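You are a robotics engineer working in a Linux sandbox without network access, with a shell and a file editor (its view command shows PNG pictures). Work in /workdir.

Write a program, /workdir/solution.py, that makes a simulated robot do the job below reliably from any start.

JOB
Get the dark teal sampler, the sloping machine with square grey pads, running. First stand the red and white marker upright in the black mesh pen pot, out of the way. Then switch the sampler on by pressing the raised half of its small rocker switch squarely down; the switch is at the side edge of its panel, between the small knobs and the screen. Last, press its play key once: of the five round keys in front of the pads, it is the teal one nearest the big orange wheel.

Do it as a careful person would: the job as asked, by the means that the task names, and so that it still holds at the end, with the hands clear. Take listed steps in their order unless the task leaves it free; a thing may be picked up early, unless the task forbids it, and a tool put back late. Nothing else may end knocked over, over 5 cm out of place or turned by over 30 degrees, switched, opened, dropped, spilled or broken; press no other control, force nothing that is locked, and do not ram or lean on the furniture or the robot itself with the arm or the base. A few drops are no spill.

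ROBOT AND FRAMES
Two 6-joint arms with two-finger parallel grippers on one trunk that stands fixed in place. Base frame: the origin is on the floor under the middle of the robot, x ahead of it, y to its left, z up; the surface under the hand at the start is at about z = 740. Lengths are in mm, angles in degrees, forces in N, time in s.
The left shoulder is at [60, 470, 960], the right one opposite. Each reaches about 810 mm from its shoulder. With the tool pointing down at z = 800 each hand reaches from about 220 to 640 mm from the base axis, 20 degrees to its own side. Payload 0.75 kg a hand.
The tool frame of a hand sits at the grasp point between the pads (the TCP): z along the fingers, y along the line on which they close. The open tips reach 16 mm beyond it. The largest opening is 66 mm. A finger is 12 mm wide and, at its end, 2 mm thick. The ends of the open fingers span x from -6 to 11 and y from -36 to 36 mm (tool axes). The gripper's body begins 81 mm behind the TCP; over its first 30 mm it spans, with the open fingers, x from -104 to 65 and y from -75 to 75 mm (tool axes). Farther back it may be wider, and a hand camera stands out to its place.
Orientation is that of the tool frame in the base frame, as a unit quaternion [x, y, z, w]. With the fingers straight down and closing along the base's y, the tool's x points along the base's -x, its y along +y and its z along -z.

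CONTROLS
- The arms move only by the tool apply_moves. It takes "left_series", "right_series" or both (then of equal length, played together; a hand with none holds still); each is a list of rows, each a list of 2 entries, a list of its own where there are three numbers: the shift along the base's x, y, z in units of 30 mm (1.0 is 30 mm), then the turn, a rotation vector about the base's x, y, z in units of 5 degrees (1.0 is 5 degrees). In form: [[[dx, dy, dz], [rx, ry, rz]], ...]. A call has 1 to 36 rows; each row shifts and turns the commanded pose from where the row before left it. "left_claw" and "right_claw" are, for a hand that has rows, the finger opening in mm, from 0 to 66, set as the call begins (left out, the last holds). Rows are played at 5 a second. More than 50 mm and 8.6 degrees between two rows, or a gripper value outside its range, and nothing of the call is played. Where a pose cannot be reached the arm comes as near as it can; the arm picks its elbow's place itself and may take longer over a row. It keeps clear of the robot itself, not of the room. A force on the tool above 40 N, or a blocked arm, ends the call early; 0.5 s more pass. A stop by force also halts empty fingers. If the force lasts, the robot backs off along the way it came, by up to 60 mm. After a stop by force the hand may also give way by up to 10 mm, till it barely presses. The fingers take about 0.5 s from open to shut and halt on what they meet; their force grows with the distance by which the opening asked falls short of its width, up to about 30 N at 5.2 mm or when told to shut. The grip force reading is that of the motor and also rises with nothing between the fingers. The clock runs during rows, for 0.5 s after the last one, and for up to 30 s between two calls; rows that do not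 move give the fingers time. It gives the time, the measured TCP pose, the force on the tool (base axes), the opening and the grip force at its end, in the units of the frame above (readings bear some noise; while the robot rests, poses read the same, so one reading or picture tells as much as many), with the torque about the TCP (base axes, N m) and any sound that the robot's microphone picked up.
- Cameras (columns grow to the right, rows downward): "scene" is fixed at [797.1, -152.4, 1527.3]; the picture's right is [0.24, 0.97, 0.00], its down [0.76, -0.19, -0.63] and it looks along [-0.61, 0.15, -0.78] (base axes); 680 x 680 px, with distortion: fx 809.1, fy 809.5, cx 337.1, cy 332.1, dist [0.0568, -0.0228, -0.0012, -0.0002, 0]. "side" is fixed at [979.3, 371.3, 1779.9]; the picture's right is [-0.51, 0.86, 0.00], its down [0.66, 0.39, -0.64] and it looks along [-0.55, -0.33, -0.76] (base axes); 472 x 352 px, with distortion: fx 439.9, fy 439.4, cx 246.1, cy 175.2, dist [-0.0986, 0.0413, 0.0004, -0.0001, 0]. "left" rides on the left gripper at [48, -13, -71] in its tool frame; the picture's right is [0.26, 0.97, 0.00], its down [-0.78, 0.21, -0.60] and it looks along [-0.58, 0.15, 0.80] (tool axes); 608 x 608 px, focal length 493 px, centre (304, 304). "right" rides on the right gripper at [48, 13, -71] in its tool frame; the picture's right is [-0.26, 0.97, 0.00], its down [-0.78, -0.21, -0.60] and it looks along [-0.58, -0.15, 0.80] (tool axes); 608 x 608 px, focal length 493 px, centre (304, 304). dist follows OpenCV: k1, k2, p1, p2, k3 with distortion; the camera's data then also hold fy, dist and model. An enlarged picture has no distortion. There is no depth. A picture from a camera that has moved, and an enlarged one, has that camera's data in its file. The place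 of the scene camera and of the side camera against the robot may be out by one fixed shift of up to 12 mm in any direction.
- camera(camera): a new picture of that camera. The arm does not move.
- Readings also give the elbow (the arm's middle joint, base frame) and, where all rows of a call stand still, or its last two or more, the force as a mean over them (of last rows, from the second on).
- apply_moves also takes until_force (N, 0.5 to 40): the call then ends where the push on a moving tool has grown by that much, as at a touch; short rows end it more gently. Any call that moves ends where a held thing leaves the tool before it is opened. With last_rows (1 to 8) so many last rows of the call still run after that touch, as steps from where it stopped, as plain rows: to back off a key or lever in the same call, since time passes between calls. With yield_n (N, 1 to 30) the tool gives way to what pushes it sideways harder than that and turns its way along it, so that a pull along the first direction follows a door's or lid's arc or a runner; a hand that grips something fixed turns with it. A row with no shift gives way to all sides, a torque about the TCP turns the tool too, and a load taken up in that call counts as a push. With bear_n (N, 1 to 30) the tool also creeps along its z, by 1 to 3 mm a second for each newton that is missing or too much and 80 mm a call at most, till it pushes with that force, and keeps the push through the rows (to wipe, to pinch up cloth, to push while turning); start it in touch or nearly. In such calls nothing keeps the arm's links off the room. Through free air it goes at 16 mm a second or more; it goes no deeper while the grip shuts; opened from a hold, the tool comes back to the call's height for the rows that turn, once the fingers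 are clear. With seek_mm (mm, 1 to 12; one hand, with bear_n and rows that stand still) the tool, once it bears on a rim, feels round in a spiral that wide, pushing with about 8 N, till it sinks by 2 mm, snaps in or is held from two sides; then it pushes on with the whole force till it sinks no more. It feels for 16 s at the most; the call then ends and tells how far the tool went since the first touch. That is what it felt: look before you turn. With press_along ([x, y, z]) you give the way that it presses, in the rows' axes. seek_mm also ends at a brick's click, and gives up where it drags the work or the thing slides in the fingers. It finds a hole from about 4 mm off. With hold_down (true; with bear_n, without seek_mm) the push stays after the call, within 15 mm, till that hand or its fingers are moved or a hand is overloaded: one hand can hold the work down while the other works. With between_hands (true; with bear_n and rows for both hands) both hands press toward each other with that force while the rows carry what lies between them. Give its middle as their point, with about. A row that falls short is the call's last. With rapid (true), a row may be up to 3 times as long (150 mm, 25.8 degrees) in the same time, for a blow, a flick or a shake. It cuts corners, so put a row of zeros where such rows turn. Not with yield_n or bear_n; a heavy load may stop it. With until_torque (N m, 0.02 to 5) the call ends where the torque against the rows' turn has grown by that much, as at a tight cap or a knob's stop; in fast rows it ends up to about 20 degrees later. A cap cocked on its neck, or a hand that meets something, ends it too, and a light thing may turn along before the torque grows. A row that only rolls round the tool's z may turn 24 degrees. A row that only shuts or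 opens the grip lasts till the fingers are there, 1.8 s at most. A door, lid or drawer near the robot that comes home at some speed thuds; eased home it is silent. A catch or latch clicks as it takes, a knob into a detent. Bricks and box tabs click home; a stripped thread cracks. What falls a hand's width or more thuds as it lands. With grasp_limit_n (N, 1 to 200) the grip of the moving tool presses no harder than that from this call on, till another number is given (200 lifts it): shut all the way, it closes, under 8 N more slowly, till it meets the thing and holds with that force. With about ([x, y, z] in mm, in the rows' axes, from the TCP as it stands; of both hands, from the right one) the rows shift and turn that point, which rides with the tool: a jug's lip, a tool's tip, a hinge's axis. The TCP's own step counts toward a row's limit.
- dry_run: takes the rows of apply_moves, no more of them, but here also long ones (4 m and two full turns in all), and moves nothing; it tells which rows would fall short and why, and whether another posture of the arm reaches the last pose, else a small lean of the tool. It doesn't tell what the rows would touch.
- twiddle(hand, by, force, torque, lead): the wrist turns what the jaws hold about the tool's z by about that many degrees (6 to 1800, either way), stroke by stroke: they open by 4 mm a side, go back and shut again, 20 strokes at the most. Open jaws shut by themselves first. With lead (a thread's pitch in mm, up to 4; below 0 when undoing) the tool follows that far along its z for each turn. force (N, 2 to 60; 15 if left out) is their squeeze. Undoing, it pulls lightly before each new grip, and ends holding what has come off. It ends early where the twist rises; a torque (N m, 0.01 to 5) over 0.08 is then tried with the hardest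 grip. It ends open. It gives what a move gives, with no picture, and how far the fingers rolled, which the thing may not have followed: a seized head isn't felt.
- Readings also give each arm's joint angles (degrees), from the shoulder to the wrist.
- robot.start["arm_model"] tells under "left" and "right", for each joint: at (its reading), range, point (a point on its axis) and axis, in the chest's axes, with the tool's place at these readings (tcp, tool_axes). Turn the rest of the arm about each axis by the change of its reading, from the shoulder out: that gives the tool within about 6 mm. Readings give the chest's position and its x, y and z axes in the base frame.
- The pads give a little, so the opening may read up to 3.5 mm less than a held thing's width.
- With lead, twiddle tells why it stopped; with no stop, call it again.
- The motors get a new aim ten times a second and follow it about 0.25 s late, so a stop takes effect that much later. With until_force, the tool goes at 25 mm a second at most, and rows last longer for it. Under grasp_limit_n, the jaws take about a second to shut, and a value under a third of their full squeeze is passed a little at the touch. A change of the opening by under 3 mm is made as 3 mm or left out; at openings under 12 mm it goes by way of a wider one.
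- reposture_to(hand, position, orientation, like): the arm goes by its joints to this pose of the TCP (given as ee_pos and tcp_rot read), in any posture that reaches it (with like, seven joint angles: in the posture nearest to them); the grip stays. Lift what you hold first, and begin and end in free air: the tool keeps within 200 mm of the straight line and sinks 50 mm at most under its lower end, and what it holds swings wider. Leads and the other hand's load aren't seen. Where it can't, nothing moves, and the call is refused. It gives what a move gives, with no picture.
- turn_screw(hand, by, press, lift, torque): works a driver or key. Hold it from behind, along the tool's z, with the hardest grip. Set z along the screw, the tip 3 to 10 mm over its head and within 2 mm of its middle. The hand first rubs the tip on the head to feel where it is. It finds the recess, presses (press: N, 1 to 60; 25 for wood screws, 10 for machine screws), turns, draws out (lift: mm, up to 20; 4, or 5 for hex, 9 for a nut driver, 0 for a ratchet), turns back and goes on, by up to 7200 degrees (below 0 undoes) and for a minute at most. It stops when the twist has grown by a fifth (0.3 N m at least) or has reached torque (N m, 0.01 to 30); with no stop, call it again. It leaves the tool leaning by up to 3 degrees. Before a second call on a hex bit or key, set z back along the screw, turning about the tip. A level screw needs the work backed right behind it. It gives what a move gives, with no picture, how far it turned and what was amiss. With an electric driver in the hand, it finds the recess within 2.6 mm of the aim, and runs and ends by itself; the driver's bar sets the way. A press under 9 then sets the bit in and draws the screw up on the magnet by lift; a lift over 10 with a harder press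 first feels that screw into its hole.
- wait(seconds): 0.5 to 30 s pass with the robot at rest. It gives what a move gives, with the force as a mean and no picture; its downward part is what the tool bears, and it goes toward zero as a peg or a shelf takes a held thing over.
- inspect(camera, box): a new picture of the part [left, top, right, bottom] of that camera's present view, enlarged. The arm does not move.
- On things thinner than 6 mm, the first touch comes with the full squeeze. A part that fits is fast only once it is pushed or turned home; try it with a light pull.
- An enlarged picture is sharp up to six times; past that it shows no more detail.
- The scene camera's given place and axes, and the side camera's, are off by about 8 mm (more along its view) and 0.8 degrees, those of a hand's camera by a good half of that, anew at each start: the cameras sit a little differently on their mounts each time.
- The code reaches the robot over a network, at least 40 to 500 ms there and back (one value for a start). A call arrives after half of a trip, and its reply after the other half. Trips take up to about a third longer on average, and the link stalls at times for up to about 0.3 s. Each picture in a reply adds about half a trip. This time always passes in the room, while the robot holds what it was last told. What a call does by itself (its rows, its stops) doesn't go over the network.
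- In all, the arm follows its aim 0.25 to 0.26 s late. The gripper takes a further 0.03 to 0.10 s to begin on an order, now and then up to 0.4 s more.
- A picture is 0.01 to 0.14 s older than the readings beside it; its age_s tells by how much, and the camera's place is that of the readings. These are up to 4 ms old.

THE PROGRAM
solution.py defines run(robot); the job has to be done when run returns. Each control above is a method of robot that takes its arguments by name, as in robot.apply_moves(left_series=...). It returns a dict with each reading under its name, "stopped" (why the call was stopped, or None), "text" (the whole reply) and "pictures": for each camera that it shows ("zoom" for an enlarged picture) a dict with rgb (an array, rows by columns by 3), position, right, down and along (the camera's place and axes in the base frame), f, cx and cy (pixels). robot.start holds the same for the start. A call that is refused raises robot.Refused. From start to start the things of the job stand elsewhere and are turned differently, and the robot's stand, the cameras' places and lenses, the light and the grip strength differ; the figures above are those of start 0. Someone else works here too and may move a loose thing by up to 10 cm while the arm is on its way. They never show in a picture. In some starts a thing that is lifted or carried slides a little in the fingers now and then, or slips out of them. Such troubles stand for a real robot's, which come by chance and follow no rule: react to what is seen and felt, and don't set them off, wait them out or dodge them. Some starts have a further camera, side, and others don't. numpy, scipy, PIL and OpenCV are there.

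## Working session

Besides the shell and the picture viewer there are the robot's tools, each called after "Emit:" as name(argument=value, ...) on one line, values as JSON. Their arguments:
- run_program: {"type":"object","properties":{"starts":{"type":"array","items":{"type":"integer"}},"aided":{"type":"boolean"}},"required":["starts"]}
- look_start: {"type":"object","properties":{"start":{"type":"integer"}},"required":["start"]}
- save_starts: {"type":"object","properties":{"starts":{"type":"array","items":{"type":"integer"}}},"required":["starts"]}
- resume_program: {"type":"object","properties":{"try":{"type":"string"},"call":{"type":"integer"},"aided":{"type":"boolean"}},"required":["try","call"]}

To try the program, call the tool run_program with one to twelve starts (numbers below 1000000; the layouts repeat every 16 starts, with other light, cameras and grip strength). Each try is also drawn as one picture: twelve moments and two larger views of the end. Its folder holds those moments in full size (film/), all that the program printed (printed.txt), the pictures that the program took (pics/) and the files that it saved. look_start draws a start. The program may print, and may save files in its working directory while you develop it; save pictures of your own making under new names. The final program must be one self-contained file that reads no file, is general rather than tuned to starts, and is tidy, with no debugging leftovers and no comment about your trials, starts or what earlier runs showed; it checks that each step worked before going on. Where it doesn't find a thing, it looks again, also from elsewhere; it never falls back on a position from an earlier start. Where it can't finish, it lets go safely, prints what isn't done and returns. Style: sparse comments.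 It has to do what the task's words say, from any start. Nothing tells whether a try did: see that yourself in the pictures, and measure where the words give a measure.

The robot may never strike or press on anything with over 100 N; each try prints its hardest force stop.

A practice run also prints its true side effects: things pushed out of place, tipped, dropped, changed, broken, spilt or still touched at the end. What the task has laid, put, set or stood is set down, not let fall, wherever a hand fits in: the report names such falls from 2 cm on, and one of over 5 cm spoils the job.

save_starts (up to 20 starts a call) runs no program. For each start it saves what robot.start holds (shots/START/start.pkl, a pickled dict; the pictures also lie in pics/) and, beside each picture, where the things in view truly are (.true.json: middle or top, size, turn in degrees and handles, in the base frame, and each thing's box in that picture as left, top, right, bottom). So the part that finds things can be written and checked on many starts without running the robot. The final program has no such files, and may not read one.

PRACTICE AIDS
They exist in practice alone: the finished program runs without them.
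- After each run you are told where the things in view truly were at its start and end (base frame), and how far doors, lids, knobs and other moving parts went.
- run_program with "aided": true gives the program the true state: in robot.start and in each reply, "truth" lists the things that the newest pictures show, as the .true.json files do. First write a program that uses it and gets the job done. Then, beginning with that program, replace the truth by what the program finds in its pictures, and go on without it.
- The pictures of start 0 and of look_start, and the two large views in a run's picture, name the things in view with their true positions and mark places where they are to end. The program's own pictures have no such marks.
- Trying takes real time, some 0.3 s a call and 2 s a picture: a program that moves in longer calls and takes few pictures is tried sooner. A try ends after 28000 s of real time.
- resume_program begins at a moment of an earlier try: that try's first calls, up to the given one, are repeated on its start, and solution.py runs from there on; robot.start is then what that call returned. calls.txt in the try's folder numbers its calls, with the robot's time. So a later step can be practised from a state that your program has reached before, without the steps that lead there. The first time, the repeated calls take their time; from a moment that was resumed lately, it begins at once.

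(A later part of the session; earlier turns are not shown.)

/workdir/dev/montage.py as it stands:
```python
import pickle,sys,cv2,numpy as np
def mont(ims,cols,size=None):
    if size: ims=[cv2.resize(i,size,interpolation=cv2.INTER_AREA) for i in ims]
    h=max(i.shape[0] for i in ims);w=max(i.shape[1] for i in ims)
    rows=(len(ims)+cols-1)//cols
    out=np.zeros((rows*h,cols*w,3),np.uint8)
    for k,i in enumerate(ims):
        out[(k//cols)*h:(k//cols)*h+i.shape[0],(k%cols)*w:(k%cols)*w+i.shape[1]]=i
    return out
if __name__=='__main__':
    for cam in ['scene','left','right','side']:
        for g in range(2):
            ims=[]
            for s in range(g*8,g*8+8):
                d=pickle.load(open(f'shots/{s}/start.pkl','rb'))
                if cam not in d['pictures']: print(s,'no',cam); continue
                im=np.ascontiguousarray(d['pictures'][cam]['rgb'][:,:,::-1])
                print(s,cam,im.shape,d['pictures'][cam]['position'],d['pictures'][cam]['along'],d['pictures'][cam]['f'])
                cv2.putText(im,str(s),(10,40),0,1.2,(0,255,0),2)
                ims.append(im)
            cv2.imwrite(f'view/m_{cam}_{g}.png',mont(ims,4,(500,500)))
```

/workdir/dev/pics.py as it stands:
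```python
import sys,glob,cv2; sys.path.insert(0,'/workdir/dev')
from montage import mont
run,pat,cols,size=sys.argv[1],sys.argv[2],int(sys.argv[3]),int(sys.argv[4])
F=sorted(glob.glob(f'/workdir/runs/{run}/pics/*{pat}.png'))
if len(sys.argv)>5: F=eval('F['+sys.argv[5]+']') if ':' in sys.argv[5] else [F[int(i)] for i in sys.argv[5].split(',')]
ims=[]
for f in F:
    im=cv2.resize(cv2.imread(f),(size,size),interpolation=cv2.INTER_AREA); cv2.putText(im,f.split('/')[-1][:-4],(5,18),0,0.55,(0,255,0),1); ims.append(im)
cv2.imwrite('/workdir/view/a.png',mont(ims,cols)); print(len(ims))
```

Emit:
run_program(starts=[1,2,4,8,10,13], aided=true)

```text
start 1: the program ran to its end; ended at 125 s after 56 calls; force stops 0; side effects: none; picture: runs/021_start1/film.png
truly, at the start (base frame, mm): marker pen middle [346.0, 64.0, 749.0], turned 50.0 degrees; pen pot top [265.0, 255.0, 744.0], turned 27.0 degrees; sampler power switch middle [618.0, 17.0, 822.0], turned to -12.0 degrees (shut -12.0, open 12.0); sampler play key middle [564.0, -196.0, 807.0], slid to -0.0 (shut 0.0, open 2.0); pen pot middle [265.0, 255.0, 789.0], turned 27.0 degrees; sampler tempo wheel middle [514.0, -50.0, 814.0], turned to 90.0 degrees (shut 0.0, open 270.0); sampler bar key middle [516.0, -96.0, 806.0], slid to -0.0 (shut 0.0, open 2.0); sampler step key middle [525.0, -116.0, 806.0], slid to -0.0 (shut 0.0, open 2.0); sampler tap key middle [535.0, -136.0, 806.0], slid to -0.0 (shut 0.0, open 2.0); sampler loop key middle [539.0, -85.0, 808.0], slid to -0.0 (shut 0.0, open 2.0); sampler undo key middle [544.0, -156.0, 806.0], slid to -0.0 (shut 0.0, open 2.0); sampler song key middle [549.0, -105.0, 808.0], slid to -0.0 (shut 0.0, open 2.0); sampler trim key middle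 [558.0, -125.0, 808.0], slid to -0.0 (shut 0.0, open 2.0); sampler load key middle [567.0, -145.0, 808.0], slid to -0.0 (shut 0.0, open 2.0); sampler record gain knob middle [563.0, -9.0, 823.0], turned to 135.0 degrees (shut 0.0, open 270.0); sampler volume knob middle [579.0, -42.0, 823.0], turned to 135.0 degrees (shut 0.0, open 270.0)
truly, at the end (base frame, mm): marker pen middle [270.0, 255.0, 811.0], turned 84.0 degrees; pen pot top [265.0, 255.0, 744.0], turned 27.0 degrees; sampler power switch middle [618.0, 17.0, 822.0], turned to -12.0 degrees (shut -12.0, open 12.0); sampler play key middle [564.0, -196.0, 807.0], slid to -0.0 (shut 0.0, open 2.0); computer mouse scroll wheel middle [392.0, 370.0, 767.0], turned to -0.0 degrees (shut 0.0, open 360.0); computer mouse middle [365.0, 369.0, 761.0], turned -92.0 degrees; charging pad middle [462.0, 450.0, 745.0], turned -90.0 degrees; computer keyboard up key middle [337.0, 589.0, 748.0], slid to -0.0 (shut 0.0, open 2.0); computer keyboard right key middle [316.0, 585.0, 747.0], slid to -0.0 (shut 0.0, open 2.0); pen pot middle [265.0, 255.0, 789.0], turned 27.0 degrees; computer keyboard enter key middle [356.0, 604.0, 750.0], slid to -0.0 (shut 0.0, open 2.0); computer keyboard slash key middle [333.0, 610.0, 748.0], slid to -0.0 (shut 0.0, open 2.0); computer keyboard down key middle [312.0, 606.0, 747.0], slid to -0.0 (shut 0.0, open 2.0); computer keyboard left key middle [308.0, 627.0, 747.0], slid to -0.0 (shut 0.0, open 2.0); drinking glass middle [516.0, 236.0, 799.0], turned -90.0 degrees; pad controller pad eleven middle [518.0, -604.0, 762.0], slid to -0.0 (shut 0.0, open 2.0)
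truly, parts that move: sampler power switch turns from -12 (shut) to 12 (open) degrees: -12 at the start, -12 to -12 on the way, -12 at the end; sampler play key slides from 0 (shut) to 2 (open) mm: -0 at the start, -0 to -0 on the way, -0 at the end; sampler tempo wheel turns from 0 (shut) to 270 (open) degrees: 90 at the start, 90 to 90 on the way, 90 at the end; sampler bar key slides from 0 (shut) to 2 (open) mm: -0 at the start, -0 to -0 on the way, -0 at the end; sampler step key slides from 0 (shut) to 2 (open) mm: -0 at the start, -0 to -0 on the way, -0 at the end; sampler tap key slides from 0 (shut) to 2 (open) mm: -0 at the start, -0 to -0 on the way, -0 at the end; sampler loop key slides from 0 (shut) to 2 (open) mm: -0 at the start, -0 to -0 on the way, -0 at the end; sampler undo key slides from 0 (shut) to 2 (open) mm: -0 at the start, -0 to -0 on the way, -0 at the end
calls 57 pics 24 cpu 6

start 2: the program ran to its end; ended at 86 s after 43 calls; force stops 1, the hardest at 40 N; side effects: none; picture: runs/021_start2/film.png
truly, at the start (base frame, mm): marker pen middle [304.0, 139.0, 749.0], turned -158.0 degrees; pen pot top [305.0, 251.0, 744.0], turned 153.0 degrees; sampler power switch middle [568.0, 17.0, 822.0], turned to -12.0 degrees (shut -12.0, open 12.0); sampler play key middle [514.0, -196.0, 807.0], slid to -0.0 (shut 0.0, open 2.0); pen pot middle [305.0, 251.0, 789.0], turned 153.0 degrees; sampler tempo wheel middle [464.0, -50.0, 814.0], turned to 90.0 degrees (shut 0.0, open 270.0); sampler bar key middle [466.0, -96.0, 806.0], slid to -0.0 (shut 0.0, open 2.0); sampler step key middle [475.0, -116.0, 806.0], slid to -0.0 (shut 0.0, open 2.0); sampler loop key middle [489.0, -85.0, 808.0], slid to -0.0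 (shut 0.0, open 2.0); sampler tap key middle [485.0, -136.0, 806.0], slid to -0.0 (shut 0.0, open 2.0); sampler song key middle [499.0, -105.0, 808.0], slid to -0.0 (shut 0.0, open 2.0); drinking glass middle [466.0, 236.0, 799.0], turned -90.0 degrees; sampler record gain knob middle [513.0, -9.0, 823.0], turned to 135.0 degrees (shut 0.0, open 270.0); sampler undo key middle [494.0, -155.0, 806.0], slid to -0.0 (shut 0.0, open 2.0); sampler trim key middle [508.0, -125.0, 808.0], slid to -0.0 (shut 0.0, open 2.0); sampler volume knob middle [529.0, -42.0, 823.0], turned to 135.0 degrees (shut 0.0, open 270.0)
truly, at the end (base frame, mm): marker pen middle [254.0, 131.0, 749.0], turned -159.0 degrees; sampler power switch middle [568.0, 17.0, 822.0], turned to -12.0 degrees (shut -12.0, open 12.0); sampler play key middle [514.0, -196.0, 807.0], slid to -0.0 (shut 0.0, open 2.0); pen pot middle [305.0, 251.0, 789.0], turned 153.0 degrees; computer mouse scroll wheel middle [342.0, 370.0, 767.0], turned to -0.0 degrees (shut 0.0, open 360.0); drinking glass middle [466.0, 236.0, 799.0], turned -90.0 degrees; computer mouse middle [315.0, 369.0, 761.0], turned -92.0 degrees; charging pad middle [412.0, 450.0, 745.0], turned -90.0 degrees; midi keyboard high d key middle [576.0, 263.0, 794.0], turned to -0.0 degrees (shut 0.0, open 3.0); midi keyboard high e key middle [588.0, 238.0, 794.0], turned to -0.0 degrees (shut 0.0, open 3.0); midi keyboard high c key middle [588.0, 288.0, 794.0], turned to -0.0 degrees (shut 0.0, open 3.0); midi keyboard high g key middle [581.0, 193.0, 794.0], turned to -0.0 degrees (shut 0.0, open 3.0); midi keyboard high f key middle [587.0, 218.0, 794.0], turned to -0.0 degrees (shut 0.0, open 3.0); midi keyboard middle b key middle [587.0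, 309.0, 794.0], turned to -0.0 degrees (shut 0.0, open 3.0); midi keyboard high a key middle [581.0, 169.0, 794.0], turned to -0.0 degrees (shut 0.0, open 3.0); midi keyboard high b key middle [587.0, 144.0, 794.0], turned to -0.0 degrees (shut 0.0, open 3.0)
truly, parts that move: sampler power switch turns from -12 (shut) to 12 (open) degrees: -12 at the start, -12 to -12 on the way, -12 at the end; sampler play key slides from 0 (shut) to 2 (open) mm: -0 at the start, -0 to -0 on the way, -0 at the end; sampler tempo wheel turns from 0 (shut) to 270 (open) degrees: 90 at the start, 90 to 90 on the way, 90 at the end; sampler bar key slides from 0 (shut) to 2 (open) mm: -0 at the start, -0 to -0 on the way, -0 at the end; sampler step key slides from 0 (shut) to 2 (open) mm: -0 at the start, -0 to -0 on the way, -0 at the end; sampler loop key slides from 0 (shut) to 2 (open) mm: -0 at the start, -0 to -0 on the way, -0 at the end; sampler tap key slides from 0 (shut) to 2 (open) mm: -0 at the start, -0 to -0 on the way, -0 at the end; sampler song key slides from 0 (shut) to 2 (open) mm: -0 at the start, -0 to -0 on the way, -0 at the end
lost
calls 44 pics 17 cpu 6

start 4: the program ran to its end; ended at 3 s after 2 calls; force stops 0; side effects: none; picture: runs/021_start4/film.png
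truly, at the start (base frame, mm): marker pen middle [288.0, -66.0, 749.0], turned 31.0 degrees; sampler power switch middle [484.0, -389.0, 822.0], turned to -12.0 degrees (shut -12.0, open 12.0); sampler play key middle [296.0, -502.0, 807.0], slid to -0.0 (shut 0.0, open 2.0); looper track four key middle [577.0, -573.0, 993.0], slid to -0.0 (shut 0.0, open 2.0); sampler decay slider middle [384.0, -457.0, 819.0], slid to 4.0 (shut 0.0, open 50.0); sampler attack slider middle [397.0, -434.0, 820.0], slid to 8.0 (shut 0.0, open 50.0); sampler filter slider middle [400.0, -491.0, 822.0], slid to 30.0 (shut 0.0, open 50.0); sampler volume knob middle [415.0, -404.0, 823.0], turned to 135.0 degrees (shut 0.0, open 270.0); sampler tune knob middle [462.0, -421.0, 828.0], turned to 135.0 degrees (shut 0.0, open 270.0); looper track three key middle [640.0, -503.0, 993.0], slid to -0.0 (shut 0.0, open 2.0); sampler song key middle [349.0, -427.0, 808.0], slid to -0.0 (shut 0.0, open 2.0); sampler trim key middle [342.0, -447.0, 808.0], slid to -0.0 (shut 0.0, open 2.0); sampler record gain knob middle [428.0, -369.0, 823.0], turned to 135.0 degrees (shut 0.0, open 270.0); sampler loop key middle [357.0, -406.0, 808.0], slid to -0.0 (shut 0.0, open 2.0); sampler load key middle [334.0, -468.0, 808.0], slid to -0.0 (shut 0.0, open 2.0); sampler decay reset key middle [456.0, -484.0, 820.0], slid to -0.0 (shut 0.0, open 2.0)
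truly, at the end (base frame, mm): marker pen middle [288.0, -66.0, 749.0], turned 31.0 degrees; sampler power switch middle [484.0, -389.0, 822.0], turned to -12.0 degrees (shut -12.0, open 12.0); sampler play key middle [296.0, -502.0, 807.0], slid to -0.0 (shut 0.0, open 2.0); looper track four key middle [577.0, -573.0, 993.0], slid to -0.0 (shut 0.0, open 2.0); sampler decay slider middle [384.0, -457.0, 819.0], slid to 4.0 (shut 0.0, open 50.0); sampler attack slider middle [397.0, -434.0, 820.0], slid to 8.0 (shut 0.0, open 50.0); sampler filter slider middle [400.0, -491.0, 822.0], slid to 30.0 (shut 0.0, open 50.0); sampler volume knob middle [415.0, -404.0, 823.0], turned to 135.0 degrees (shut 0.0, open 270.0); sampler tune knob middle [462.0, -421.0, 828.0], turned to 135.0 degrees (shut 0.0, open 270.0); looper track three key middle [640.0, -503.0, 993.0], slid to -0.0 (shut 0.0, open 2.0); sampler song key middle [349.0, -427.0, 808.0], slid to -0.0 (shut 0.0, open 2.0); sampler trim key middle [342.0, -447.0, 808.0], slid to -0.0 (shut 0.0, open 2.0); sampler record gain knob middle [428.0, -369.0, 823.0], turned to 135.0 degrees (shut 0.0, open 270.0); sampler loop key middle [357.0, -406.0, 808.0], slid to -0.0 (shut 0.0, open 2.0); sampler load key middle [334.0, -468.0, 808.0], slid to -0.0 (shut 0.0, open 2.0); sampler decay reset key middle [456.0, -484.0, 820.0], slid to -0.0 (shut 0.0, open 2.0)
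truly, parts that move: sampler power switch turns from -12 (shut) to 12 (open) degrees: -12 at the start, -12 to -12 on the way, -12 at the end; sampler play key slides from 0 (shut) to 2 (open) mm: -0 at the start, -0 to -0 on the way, -0 at the end; looper track four key slides from 0 (shut) to 2 (open) mm: -0 at the start, -0 to -0 on the way, -0 at the end; sampler decay slider slides from 0 (shut) to 50 (open) mm: 4 at the start, 4 to 4 on the way, 4 at the end; sampler attack slider slides from 0 (shut) to 50 (open) mm: 8 at the start, 8 to 8 on the way, 8 at the end; sampler filter slider slides from 0 (shut) to 50 (open) mm: 30 at the start, 30 to 30 on the way, 30 at the end; sampler volume knob turns from 0 (shut) to 270 (open) degrees: 135 at the start, 135 to 135 on the way, 135 at the end; sampler tune knob turns from 0 (shut) to 270 (open) degrees: 135 at the start, 135 to 135 on the way, 135 at the end
Traceback (most recent call last):
  File "solution.py", line 982, in run
    _run(SPY)
    ~~~~^^^^^
  File "solution.py", line 876, in run
    job.use(arm)
    ~~~~~~~^^^^^
  File "solution.py", line 732, in use
    other.park()
    ~~~~~~~~~~^^
  File "solution.py", line 593, in park
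    self.travel(self.solve(place, frame(-UP, self.shoulder - place)))
    ~~~~~~~~~~~^^^^^^^^^^^^^^^^^^^^^^^^^^^^^^^^^^^^^^^^^^^^^^^^^^^^^^
  File "solution.py", line 955, in g
    r = f(self, *a, **k); after(self, r, *a, **k); return r
  File "solution.py", line 565, in travel
    stopped = self.follow(path)
  File "solution.py", line 955, in g
    r = f(self, *a, **k); after(self, r, *a, **k); return r
  File "solution.py", line 545, in follow
    stopped = self.play(rows[first:first + 36], **options)
  File "solution.py", line 492, in play
    return self.take(self.robot.apply_moves(**{self.side + "_series": rows, self.side + "_claw": self.claw}, **options))
                     ~~~~~~~~~~~~~~~~~~~~~~^^^^^^^^^^^^^^^^^^^^^^^^^^^^^^^^^^^^^^^^^^^^^^^^^^^^^^^^^^^^^^^^^^^^^^^^^^^^
  File "solution.py", line 940, in g
    d = f(**args); s._keep(name, args, d)
Refused: 66.1 is not a number from 0 to 66

calls 2 pics 0 cpu 2

start 8: the program ran to its end; ended at 0 s after 0 calls; force stops 0; side effects: none; picture: runs/021_start8/film.png
truly, at the start (base frame, mm): marker pen middle [231.0, 61.0, 749.0], turned 93.0 degrees; pen pot top [278.0, 234.0, 744.0], turned 121.0 degrees; sampler power switch middle [568.0, 17.0, 822.0], turned to -12.0 degrees (shut -12.0, open 12.0); sampler play key middle [514.0, -196.0, 807.0], slid to -0.0 (shut 0.0, open 2.0); sampler bar key middle [466.0, -96.0, 806.0], slid to -0.0 (shut 0.0, open 2.0); sampler step key middle [475.0, -116.0, 806.0], slid to -0.0 (shut 0.0, open 2.0); sampler tempo wheel middle [464.0, -50.0, 814.0], turned to 90.0 degrees (shut 0.0, open 270.0); pen pot middle [278.0, 234.0, 789.0], turned 121.0 degrees; sampler tap key middle [485.0, -135.0, 806.0], slid to -0.0 (shut 0.0, open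 2.0); sampler undo key middle [494.0, -155.0, 806.0], slid to -0.0 (shut 0.0, open 2.0); sampler loop key middle [490.0, -85.0, 808.0], slid to -0.0 (shut 0.0, open 2.0); sampler song key middle [499.0, -105.0, 808.0], slid to -0.0 (shut 0.0, open 2.0); sampler trim key middle [508.0, -125.0, 808.0], slid to -0.0 (shut 0.0, open 2.0); drinking glass middle [466.0, 236.0, 799.0], turned -90.0 degrees; sampler load key middle [517.0, -144.0, 808.0], slid to -0.0 (shut 0.0, open 2.0); sampler record gain knob middle [513.0, -8.0, 823.0], turned to 135.0 degrees (shut 0.0, open 270.0)
truly, at the end (base frame, mm): marker pen middle [231.0, 61.0, 749.0], turned 93.0 degrees; pen pot top [278.0, 234.0, 744.0], turned 121.0 degrees; sampler power switch middle [568.0, 17.0, 822.0], turned to -12.0 degrees (shut -12.0, open 12.0); sampler play key middle [514.0, -196.0, 807.0], slid to -0.0 (shut 0.0, open 2.0); sampler bar key middle [466.0, -96.0, 806.0], slid to -0.0 (shut 0.0, open 2.0); sampler step key middle [475.0, -116.0, 806.0], slid to -0.0 (shut 0.0, open 2.0); sampler tempo wheel middle [464.0, -50.0, 814.0], turned to 90.0 degrees (shut 0.0, open 270.0); pen pot middle [278.0, 234.0, 789.0], turned 121.0 degrees; sampler tap key middle [485.0, -135.0, 806.0], slid to -0.0 (shut 0.0, open 2.0); sampler undo key middle [494.0, -155.0, 806.0], slid to -0.0 (shut 0.0, open 2.0); sampler loop key middle [490.0, -85.0, 808.0], slid to -0.0 (shut 0.0, open 2.0); sampler song key middle [499.0, -105.0, 808.0], slid to -0.0 (shut 0.0, open 2.0); sampler trim key middle [508.0, -125.0, 808.0], slid to -0.0 (shut 0.0, open 2.0); drinking glass middle [466.0, 236.0, 799.0], turned -90.0 degrees; sampler load key middle [517.0, -144.0, 808.0], slid to -0.0 (shut 0.0, open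 2.0); sampler record gain knob middle [513.0, -8.0, 823.0], turned to 135.0 degrees (shut 0.0, open 270.0)
truly, parts that move: sampler power switch turns from -12 (shut) to 12 (open) degrees: -12 at the start, -12 to -12 on the way, -12 at the end; sampler play key slides from 0 (shut) to 2 (open) mm: -0 at the start, -0 to -0 on the way, -0 at the end; sampler bar key slides from 0 (shut) to 2 (open) mm: -0 at the start, -0 to -0 on the way, -0 at the end; sampler step key slides from 0 (shut) to 2 (open) mm: -0 at the start, -0 to -0 on the way, -0 at the end; sampler tempo wheel turns from 0 (shut) to 270 (open) degrees: 90 at the start, 90 to 90 on the way, 90 at the end; sampler tap key slides from 0 (shut) to 2 (open) mm: -0 at the start, -0 to -0 on the way, -0 at the end; sampler undo key slides from 0 (shut) to 2 (open) mm: -0 at the start, -0 to -0 on the way, -0 at the end; sampler loop key slides from 0 (shut) to 2 (open) mm: -0 at the start, -0 to -0 on the way, -0 at the end
Traceback (most recent call last):
  File "solution.py", line 982, in run
    _run(SPY)
    ~~~~^^^^^
  File "solution.py", line 871, in run
    marker = next(m for m in (find_marker(v, desk.table) for v in views) if m)
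StopIteration

calls 1 pics 0 cpu 0

start 10: the program ran to its end; ended at 91 s after 53 calls; force stops 0; side effects: none; picture: runs/021_start10/film.png
truly, at the start (base frame, mm): marker pen middle [278.0, 63.0, 749.0], turned 19.0 degrees; pen pot top [235.0, 211.0, 744.0], turned 51.0 degrees; sampler power switch middle [568.0, -33.0, 822.0], turned to -12.0 degrees (shut -12.0, open 12.0); sampler play key middle [514.0, -246.0, 807.0], slid to -0.0 (shut 0.0, open 2.0); sampler tempo wheel middle [464.0, -100.0, 814.0], turned to 90.0 degrees (shut 0.0, open 270.0); sampler bar key middle [466.0, -146.0, 806.0], slid to -0.0 (shut 0.0, open 2.0); sampler step key middle [475.0, -166.0, 806.0], slid to -0.0 (shut 0.0, open 2.0); sampler loop key middle [490.0, -135.0, 808.0], slid to -0.0 (shut 0.0, open 2.0); sampler tap key middle [485.0, -185.0, 806.0], slid to -0.0 (shut 0.0, open 2.0); pen pot middle [235.0, 211.0, 789.0], turned 51.0 degrees; drinking glass middle [466.0, 186.0, 799.0], turned -90.0 degrees; sampler song key middle [499.0, -155.0, 808.0], slid to -0.0 (shut 0.0, open 2.0); sampler undo key middle [494.0, -205.0, 806.0], slid to -0.0 (shut 0.0, open 2.0); sampler record gain knob middle [513.0, -58.0, 823.0], turned to 135.0 degrees (shut 0.0, open 270.0); sampler trim key middle [508.0, -175.0, 808.0], slid to -0.0 (shut 0.0, open 2.0); sampler volume knob middle [529.0, -92.0, 823.0], turned to 135.0 degrees (shut 0.0, open 270.0)
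truly, at the end (base frame, mm): marker pen middle [221.0, 207.0, 811.0], turned 178.0 degrees; pen pot top [235.0, 211.0, 744.0], turned 52.0 degrees; sampler power switch middle [568.0, -33.0, 822.0], turned to -12.0 degrees (shut -12.0, open 12.0); sampler play key middle [514.0, -246.0, 807.0], slid to -0.0 (shut 0.0, open 2.0); computer mouse scroll wheel middle [342.0, 321.0, 767.0], turned to -0.0 degrees (shut 0.0, open 360.0); computer keyboard enter key middle [306.0, 554.0, 750.0], slid to -0.0 (shut 0.0, open 2.0); charging pad middle [412.0, 400.0, 745.0], turned -90.0 degrees; computer mouse middle [315.0, 319.0, 761.0], turned -92.0 degrees; sampler save key middle [564.0, -355.0, 807.0], slid to -0.0 (shut 0.0, open 2.0); sampler record key middle [548.0, -318.0, 807.0], slid to -0.0 (shut 0.0, open 2.0); sampler erase key middle [581.0, -391.0, 807.0], slid to -0.0 (shut 0.0, open 2.0); sampler stop key middle [531.0, -282.0, 807.0], slid to -0.0 (shut 0.0, open 2.0); midi keyboard tenor a key middle [581.0, 448.0, 794.0], turned to -0.0 degrees (shut 0.0, open 3.0); midi keyboard tenor g key middle [581.0, 472.0, 794.0], turned to -0.0 degrees (shut 0.0, open 3.0); midi keyboard middle d key middle [576.0, 378.0, 794.0], turned to -0.0 degrees (shut 0.0, open 3.0); midi keyboard tenor b key middle [587.0, 423.0, 794.0], turned to -0.0 degrees (shut 0.0, open 3.0)
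truly, parts that move: sampler power switch turns from -12 (shut) to 12 (open) degrees: -12 at the start, -12 to -12 on the way, -12 at the end; sampler play key slides from 0 (shut) to 2 (open) mm: -0 at the start, -0 to -0 on the way, -0 at the end; sampler tempo wheel turns from 0 (shut) to 270 (open) degrees: 90 at the start, 90 to 90 on the way, 90 at the end; sampler bar key slides from 0 (shut) to 2 (open) mm: -0 at the start, -0 to -0 on the way, -0 at the end; sampler step key slides from 0 (shut) to 2 (open) mm: -0 at the start, -0 to -0 on the way, -0 at the end; sampler loop key slides from 0 (shut) to 2 (open) mm: -0 at the start, -0 to -0 on the way, -0 at the end; sampler tap key slides from 0 (shut) to 2 (open) mm: -0 at the start, -0 to -0 on the way, -0 at the end; sampler song key slides from 0 (shut) to 2 (open) mm: -0 at the start, -0 to -0 on the way, -0 at the end
calls 54 pics 24 cpu 7

start 13: the program ran to its end; ended at 92 s after 41 calls; force stops 0; side effects: none; picture: runs/021_start13/film.png
truly, at the start (base frame, mm): marker pen middle [351.0, 47.0, 749.0], turned -10.0 degrees; pen pot top [411.0, 141.0, 744.0], turned 76.0 degrees; sampler power switch middle [618.0, -33.0, 822.0], turned to -12.0 degrees (shut -12.0, open 12.0); sampler play key middle [564.0, -246.0, 807.0], slid to -0.0 (shut 0.0, open 2.0); pen pot middle [411.0, 141.0, 789.0], turned 76.0 degrees; drinking glass middle [516.0, 186.0, 799.0], turned -90.0 degrees; computer mouse scroll wheel middle [392.0, 321.0, 767.0], turned to -0.0 degrees (shut 0.0, open 360.0); computer mouse middle [365.0, 319.0, 761.0], turned -92.0 degrees; sampler tempo wheel middle [514.0, -100.0, 814.0], turned to 90.0 degrees (shut 0.0, open 270.0); sampler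 bar key middle [516.0, -146.0, 806.0], slid to -0.0 (shut 0.0, open 2.0); sampler step key middle [525.0, -166.0, 806.0], slid to -0.0 (shut 0.0, open 2.0); sampler tap key middle [535.0, -185.0, 806.0], slid to -0.0 (shut 0.0, open 2.0); sampler loop key middle [540.0, -135.0, 808.0], slid to -0.0 (shut 0.0, open 2.0); sampler record gain knob middle [563.0, -58.0, 823.0], turned to 135.0 degrees (shut 0.0, open 270.0); sampler undo key middle [544.0, -205.0, 806.0], slid to -0.0 (shut 0.0, open 2.0); sampler song key middle [549.0, -155.0, 808.0], slid to -0.0 (shut 0.0, open 2.0)
truly, at the end (base frame, mm): marker pen middle [367.0, -17.0, 748.0], turned -12.0 degrees; pen pot top [411.0, 141.0, 744.0], turned 76.0 degrees; sampler power switch middle [618.0, -33.0, 822.0], turned to -12.0 degrees (shut -12.0, open 12.0); sampler play key middle [564.0, -246.0, 807.0], slid to -0.0 (shut 0.0, open 2.0); pen pot middle [411.0, 141.0, 789.0], turned 76.0 degrees; drinking glass middle [516.0, 186.0, 799.0], turned -90.0 degrees; computer mouse scroll wheel middle [392.0, 321.0, 767.0], turned to -0.0 degrees (shut 0.0, open 360.0); midi keyboard high g key middle [631.0, 143.0, 794.0], turned to -0.0 degrees (shut 0.0, open 3.0); computer mouse middle [365.0, 319.0, 761.0], turned -92.0 degrees; midi keyboard high a key middle [631.0, 119.0, 794.0], turned to -0.0 degrees (shut 0.0, open 3.0); midi keyboard high d key middle [626.0, 213.0, 794.0], turned to -0.0 degrees (shut 0.0, open 3.0); midi keyboard high f key middle [637.0, 168.0, 794.0], turned to -0.0 degrees (shut 0.0, open 3.0); midi keyboard high e key middle [638.0, 188.0, 794.0], turned to -0.0 degrees (shut 0.0, open 3.0); midi keyboard high b key middle [637.0, 94.0, 794.0], turned to -0.0 degrees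 (shut 0.0, open 3.0); midi keyboard high c key middle [638.0, 238.0, 794.0], turned to -0.0 degrees (shut 0.0, open 3.0); sampler record gain knob middle [563.0, -58.0, 823.0], turned to 135.0 degrees (shut 0.0, open 270.0)
truly, parts that move: sampler power switch turns from -12 (shut) to 12 (open) degrees: -12 at the start, -12 to -12 on the way, -12 at the end; sampler play key slides from 0 (shut) to 2 (open) mm: -0 at the start, -0 to -0 on the way, -0 at the end; computer mouse scroll wheel turns from 0 (shut) to 360 (open) degrees: -0 at the start, -0 to -0 on the way, -0 at the end; sampler tempo wheel turns from 0 (shut) to 270 (open) degrees: 90 at the start, 90 to 90 on the way, 90 at the end; sampler bar key slides from 0 (shut) to 2 (open) mm: -0 at the start, -0 to -0 on the way, -0 at the end; sampler step key slides from 0 (shut) to 2 (open) mm: -0 at the start, -0 to -0 on the way, -0 at the end; sampler tap key slides from 0 (shut) to 2 (open) mm: -0 at the start, -0 to -0 on the way, -0 at the end; sampler loop key slides from 0 (shut) to 2 (open) mm: -0 at the start, -0 to -0 on the way, -0 at the end
lost
calls 42 pics 17 cpu 6
```

```bash
cd /workdir && for s in 2 13; do echo == $s; grep -v "fit\|reply \[\]" runs/021_start$s/notes.txt | cut -c1-250; done; cat runs/021_start2/calls.txt | tail -22 | cut -c1-120
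```

```text
== 2
#1 t=0 TRUTH start ('marker pen', [304.0, 139.0, 749.0], -158.0, 0) ('pen pot', [305.0, 251.0, 789.0], 153.0, 0)
#1 t=0 rough (array([316.7, 123.1, 749. ]), array([-0.9, -0.4,  0. ])) [321. 235. 740.] [array([467.7, 231.1, 785. ])]
#2 t=3 anchor right True aim-read [ -0.3 -13.   -2.6   0.6  -1.1  -0.1]
#3 t=8 travel r [  5.  -16.5 102.7   0.   93.9  -0.1] at [ 330.  -447.4 1084.9] miss [-0.  -0.8 -0.1] band [ 2. 13.  4.  2.  2.  2.] bias [  1. -18.  -3.   0.  -0.  -0.]
#4 t=8 NO PANEL left
#5 t=10 anchor left True aim-read [ -0.3 -11.1  -2.2   0.8  -0.6  -0.8]
#6 t=13 travel l [42.8 40.  57.4 35.3 51.1 49.5] at [470.9 -31.8 967.8] miss [-0.5  2.  -3.4] band [ 2. 13.  5.  2.  2.  2.] bias [  0. -16.  -7.   0.   0.   0.]
#9 t=26 travel l [ 58.8  37.5  59.7 -35.5  51.4 -89.3] at [464.8 -26.  980.6] miss [-1.4  0.9 -1.5] band [ 2. 13.  5.  2.  1.  2.] bias [ -0. -16.  -8.  -0.  -1.  -1.]
#11 t=29 travel l [ 60.8  27.1  95.7 -87.1  30.  -27.6] at [433.4   7.2 938.8] miss [ 1.4 -1.  -0.3] band [ 2. 14.  5.  2.  1.  3.] bias [  0. -19.  -6.  -2.  -1.   1.]
#14 t=43 travel l [ 57.4  45.5  41.4  -4.7  53.3 127.3] at [439.3 -98.7 991.2] miss [0.5 0.  0.1] band [ 2. 13.  5.  2.  1.  2.] bias [  0. -19.  -5.  -1.  -1.   1.]
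#16 t=46 travel l [ 67.6  42.8  70.3  -0.6  26.9 160.8] at [ 307.9 -132.   868.5] miss [-1.8  0.5 -0.8] band [ 1. 13.  4.  2.  1.  2.] bias [ -0. -19.  -6.  -0.  -1.  -2.]
#17 t=46 fingers left None
#18 t=49 travel l [ 60.6  30.6  83.8  -0.2  45.5 160.6] at [331.   -5.4 877.3] miss [ 2.7 -0.1  1.2] band [ 1. 13.  5.  2.  1.  2.] bias [  1. -18.  -5.  -0.  -1.  -2.]
#19 t=49 fingers left 52
#20 t=53 travel l [ 43.1  -8.7 120.9  -0.5  47.7 161.4] at [324.9 224.2 964.2] miss [ 1.4 -0.8 -0.3] band [ 1. 14.  5.  2.  1.  2.] bias [  0. -22.  -3.   2.  -0.  -3.]
#21 t=53 TRUTH pot ('marker pen', [304.0, 139.0, 749.0], -158.0, 0) ('pen pot', [305.0, 251.0, 789.0], 153.0, 0)
#21 t=53 pot [300.  247.  739.2] 0.8081606030464172
#22 t=56 travel l [ 54.2  10.9 111.7  -0.4  37.3 160.9] at [316.1 116.4 895.8] miss [ 0.1 -0.1  2.1] band [ 1. 15.  5.  2.  2.  2.] bias [  1. -20.  -3.   2.  -1.  -3.]
#23 t=56 TRUTH marker ('marker pen', [304.0, 139.0, 749.0], -158.0, 0) ('pen pot', [305.0, 251.0, 789.0], 153.0, 0)
#23 t=56 marker (array([295.5, 133.3, 748.2]), array([-0.9, -0.3,  0. ]))
#23 t=56 plan 49.61263912923464 [336.2 144.1 758.9] [-0.2  0.3 -0.9] [-107.2    0.    24.7] [-99.3   0.   12.2] 10.098574042599239 23.633455686544366 9.752639129234637 (np.float64(6.563081623804692), np.float64(23.6490578482385))
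#25 t=68 travel l [  49.9   44.9   68.9   -0.3   88.2 -108.3] at [353.2 122.5 823. ] miss [ 0.3 -1.2 -0.7] band [ 1. 14.  4.  2.  2.  2.] bias [  0. -22.  -1.   2.  -1.  -4.]
#26 t=68 TRUTH hover ('marker pen', [304.0, 139.0, 749.0], -158.0, 0) ('pen pot', [305.0, 251.0, 789.0], 153.0, 0)
#27 t=70 line l [342.2 136.8 782. ] miss [ 1.  -0.7  1.6] [-0.2 -0.  -0.3] F [3.4, -5.5, 4.8] op 44.0 
#28 t=70 TRUTH near ('marker pen', [254.0, 131.0, 749.0], -159.0, 0) ('pen pot', [305.0, 251.0, 789.0], 153.0, 0)
#29 t=71 line l [336.2 144.1 758.9] miss [ 1.4 -1.7  5. ] [-0.1 -0.2 -0.2] F [5.4, -8.6, 12.1] op 43.3 
#30 t=72 line l [336.2 144.1 758.9] miss [ 1.3 -1.7  4.9] [-0.6 -0.3  0.1] F [7.3, -8.7, 16.4] op 43.1 
#31 t=73 line l [336.2 144.1 758.9] miss [ 1.3 -1.9  4.8] [-0.7 -0.3  0.1] F [9.8, -11.0, 19.1] op 42.8 
#32 t=74 line l [336.2 144.1 758.9] miss [ 1.3 -1.7  4.8] [-0.6 -0.3  0.1] F [1.0, -1.1, 20.5] op 43.1 
#33 t=75 line l [336.2 144.1 758.9] miss [ 1.2 -1.9  4.7] [-0.4 -0.6  0.1] F [-3.2, 6.8, 20.7] op 43.1 
#34 t=76 line l [336.2 144.1 758.9] miss [ 1.2 -2.   4.7] [-0.4 -0.6  0.1] F [-2.3, 2.3, 25.2] op 43.0 
#35 t=77 line l [336.2 144.1 758.9] miss [ 1.4 -2.   4.7] [-0.3 -0.3  0.1] F [-10.3, 13.2, 27.9] op 42.8 
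#36 t=77 TRUTH at ('marker pen', [254.0, 131.0, 749.0], -159.0, 0) ('pen pot', [305.0, 251.0, 789.0], 153.0, 0)
#37 t=78 reply ['stops so far: 1, the hardest at 40 N', 'stopped in row 2 (left hand): the force on the tool passed its limit at 40 N (the readings are from after the stop); the commanded']
#37 t=78 grip 0.0
#38 t=78 TRUTH gripped ('marker pen', [254.0, 131.0, 749.0], -159.0, 0) ('pen pot', [305.0, 251.0, 789.0], 153.0, 0)
#39 t=80 reply ['stops so far: 1, the hardest at 40 N']
#39 t=80 line l [336.1 139.9 816.1] miss [ 4.7 -9.5  4.1] [-1.4 -1.  -0.3] F [-3.5, 4.2, -9.6] op 0.0 
#40 t=80 TRUTH lifted ('marker pen', [254.0, 131.0, 749.0], -159.0, 0) ('pen pot', [305.0, 251.0, 789.0], 153.0, 0)
#41 t=80 TRUTH lifted scene ('marker pen', [254.0, 131.0, 749.0], -159.0, 0) ('pen pot', [305.0, 251.0, 789.0], 153.0, 0)
#42 t=86 reply ['stops so far: 1, the hardest at 40 N']
#42 t=86 travel l [ 57.9  29.   89.8 -35.  120.7 -33.2] at [309.3 256.8 980.5] miss [ 4.7 -8.3  5.5] band [ 1. 13.  7.  1.  1.  5.] bias [ -5. -13.  22.  18. -11.  12.]
#43 t=86 TRUTH over ('marker pen', [254.0, 131.0, 749.0], -159.0, 0) ('pen pot', [305.0, 251.0, 789.0], 153.0, 0)
#44 t=86 TRUTH over scene ('marker pen', [254.0, 131.0, 749.0], -159.0, 0) ('pen pot', [305.0, 251.0, 789.0], 153.0, 0)
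== 13
#1 t=0 TRUTH start ('marker pen', [351.0, 47.0, 749.0], -10.0, 0) ('pen pot', [411.0, 141.0, 789.0], 76.0, 0)
#1 t=0 rough (array([370.6,  69.5, 749. ]), array([ 1. , -0.2,  0. ])) [412. 130. 740.] [array([521.9, 220.2, 785. ])]
#2 t=3 anchor right True aim-read [  0.4 -10.7  -3.3  -0.1   0.8   0.6]
#3 t=8 travel r [  5.  -16.5 102.7  -0.   93.9  -0.1] at [ 330.5 -446.8 1084.6] miss [ 0.5 -0.2 -0.4] band [ 2. 13.  4.  2.  2.  2.] bias [  0. -19.  -3.   0.  -0.   0.]
#4 t=8 NO PANEL left
#5 t=10 anchor left True aim-read [  0.1 -11.1  -4.   -0.7  -0.3   0.4]
#6 t=15 travel l [ 50.7  40.5  62.1  -2.   19.4 162.3] at [506.4 -71.1 975.6] miss [-0.   1.2 -2.7] band [ 2. 13.  4.  1.  2.  2.] bias [  0. -18.  -3.   1.  -2.  -1.]
#8 t=21 travel l [41.  44.5 59.6 58.9 35.9 60.8] at [512.  -55.5 960. ] miss [ 0.2  0.5 -1.3] band [ 2. 13.  4.  1.  3.  1.] bias [ -0. -17.  -5.   1.   0.   1.]
#11 t=36 travel l [  61.1   46.2   55.2  -56.3   38.1 -103.8] at [485.2 -86.2 966.2] miss [ 0.7  0.5 -0.9] band [ 2. 13.  4.  2.  3.  1.] bias [  0. -18.  -3.  -1.  -1.   2.]
#13 t=41 travel l [ 42.8  46.8  50.6   7.1  43.1 -91.1] at [551.8  -6.2 930.6] miss [1.2 1.  0. ] band [ 2. 13.  4.  2.  2.  1.] bias [  0. -19.  -1.   0.  -3.   1.]
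#15 t=46 travel l [  64.    42.5   72.8    4.8   24.9 -166.8] at [ 336.2 -113.8  859.5] miss [-0.8  0.  -0.9] band [ 2. 13.  3.  2.  2.  1.] bias [  0. -19.  -2.   1.  -2.   1.]
#16 t=46 fingers left None
#17 t=50 travel l [  71.5   33.3   83.   -32.5   53.2 -127.3] at [308.7  -6.5 871.9] miss [-1.  -0.4  0.7] band [ 2. 13.  3.  2.  2.  1.] bias [ -0. -18.  -3.   0.  -1.   1.]
#18 t=50 fingers left 54
#19 t=53 travel l [  57.2   17.7   89.9  -29.9   61.5 -130.9] at [392.9 114.1 962.1] miss [ 0.3 -0.7 -0.7] band [ 1. 13.  3.  2.  2.  1.] bias [  0. -18.  -3.  -1.   0.   1.]
#20 t=53 TRUTH pot ('marker pen', [351.0, 47.0, 749.0], -10.0, 0) ('pen pot', [411.0, 141.0, 789.0], 76.0, 0)
#20 t=53 pot [406.  140.  738.1] 0.8219056129455566
#21 t=56 travel l [  64.6   25.6   91.9  -33.1   52.6 -125.5] at [351.1  60.1 893.4] miss [0.3 0.3 1.4] band [ 2. 13.  3.  2.  2.  1.] bias [  0. -17.  -3.  -1.   0.   1.]
#22 t=56 TRUTH marker ('marker pen', [351.0, 47.0, 749.0], -10.0, 0) ('pen pot', [411.0, 141.0, 789.0], 76.0, 0)
#22 t=56 marker (array([343.1,  46.2, 747.1]), array([ 1. , -0.2,  0. ]))
#22 t=56 plan 16.205935958484094 [301.3  53.9 755.5] [ 0.2 -0.  -1. ] [-104.7   -0.    34.8] [-97.    0.   24.2] 17.968944169315705 29.465497442754497 5.605935958484092 (np.float64(7.247005783833856), np.float64(30.68643894474951))
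#23 t=65 travel l [ 66.3  29.2  96.7 -15.8  47.3  66. ] at [283.2  57.1 822.5] miss [-1.4  0.2 -0.9] band [ 1. 13.  3.  2.  2.  1.] bias [ -0. -17.  -4.  -1.   0.   0.]
#24 t=65 TRUTH hover ('marker pen', [351.0, 47.0, 749.0], -10.0, 0) ('pen pot', [411.0, 141.0, 789.0], 76.0, 0)
#25 t=68 line l [295.4  54.9 779.8] miss [-0.9 -0.5  1.1] [-0.  -0.  -0.1] F [-6.7, 11.5, 4.9] op 44.0 
#26 t=68 TRUTH near ('marker pen', [367.0, -17.0, 748.0], -12.0, 36) ('pen pot', [411.0, 141.0, 789.0], 76.0, 0)
#27 t=70 line l [301.3  53.9 755.5] miss [-0.7  0.4  1.8] [-0.   0.1 -0. ] F [-11.2, 16.2, 12.7] op 44.6 
#28 t=71 line l [301.3  53.9 755.5] miss [-0.5  0.1  1.8] [-0.2  0.1  0.2] F [-9.0, 15.2, 13.0] op 45.0 
#29 t=72 line l [301.3  53.9 755.5] miss [-0.4 -0.   1.7] [-0.2 -0.   0.2] F [-9.0, 16.0, 14.6] op 45.0 
#30 t=74 line l [301.3  53.9 755.5] miss [-0.5 -0.1  1.7] [-0.   0.1 -0. ] F [-11.5, 18.0, 15.1] op 45.0 
#31 t=75 line l [301.3  53.9 755.5] miss [-0.5 -0.1  1.6] [0.1 0.1 0. ] F [-12.1, 19.0, 18.0] op 45.0 
#32 t=76 line l [301.3  53.9 755.5] miss [-0.6 -1.2  1.6] [ 0.2 -0.1 -0.2] F [-9.5, 14.4, 17.5] op 42.8 
#33 t=78 line l [301.3  53.9 755.5] miss [-0.5 -1.4  1.5] [ 0.1 -0.1 -0.6] F [-6.4, 8.0, 18.8] op 42.8 
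#34 t=78 TRUTH at ('marker pen', [367.0, -17.0, 748.0], -12.0, 36) ('pen pot', [411.0, 141.0, 789.0], 76.0, 0)
#35 t=80 grip 0.0
#36 t=80 TRUTH gripped ('marker pen', [367.0, -17.0, 748.0], -12.0, 36) ('pen pot', [411.0, 141.0, 789.0], 76.0, 0)
#37 t=82 line l [301.2  51.8 816.9] miss [ 0.   0.3 -6. ] [0.6 0.5 0.2] F [-1.5, 1.1, -8.4] op 0.0 
#38 t=82 TRUTH lifted ('marker pen', [367.0, -17.0, 748.0], -12.0, 36) ('pen pot', [411.0, 141.0, 789.0], 76.0, 0)
#39 t=82 TRUTH lifted scene ('marker pen', [367.0, -17.0, 748.0], -12.0, 36) ('pen pot', [411.0, 141.0, 789.0], 76.0, 0)
#40 t=91 travel l [ 61.1  43.4  60.7 -55.1 110.1 -62.6] at [412.5 151.8 970.8] miss [ 1.9 -0.5 -5.7] band [ 2. 18.  4.  2.  3.  1.] bias [ -1. -18.  -3.  -3.  -3.   2.]
#41 t=91 TRUTH over ('marker pen', [367.0, -17.0, 748.0], -12.0, 36) ('pen pot', [411.0, 141.0, 789.0], 76.0, 0)
#42 t=91 TRUTH over scene ('marker pen', [367.0, -17.0, 748.0], -12.0, 36) ('pen pot', [411.0, 141.0, 789.0], 76.0, 0)
22 56.2 s camera
23 65.0 s apply_moves
24 68.4 s apply_moves
25 68.5 s camera
26 70.0 s apply_moves
27 70.0 s camera
28 71.3 s apply_moves
29 72.3 s apply_moves
30 73.3 s apply_moves
31 74.3 s apply_moves
32 75.3 s apply_moves
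33 76.3 s apply_moves
34 77.3 s apply_moves
35 77.4 s camera
36 78.5 s apply_moves
37 78.6 s camera
38 80.3 s apply_moves
39 80.4 s camera
40 80.6 s camera
41 86.1 s apply_moves
42 86.2 s camera
43 86.4 s camera
```

```bash
cd /workdir && python3 dev/pics.py 021_start1 left 4 400 -12:
```

```text
12
```

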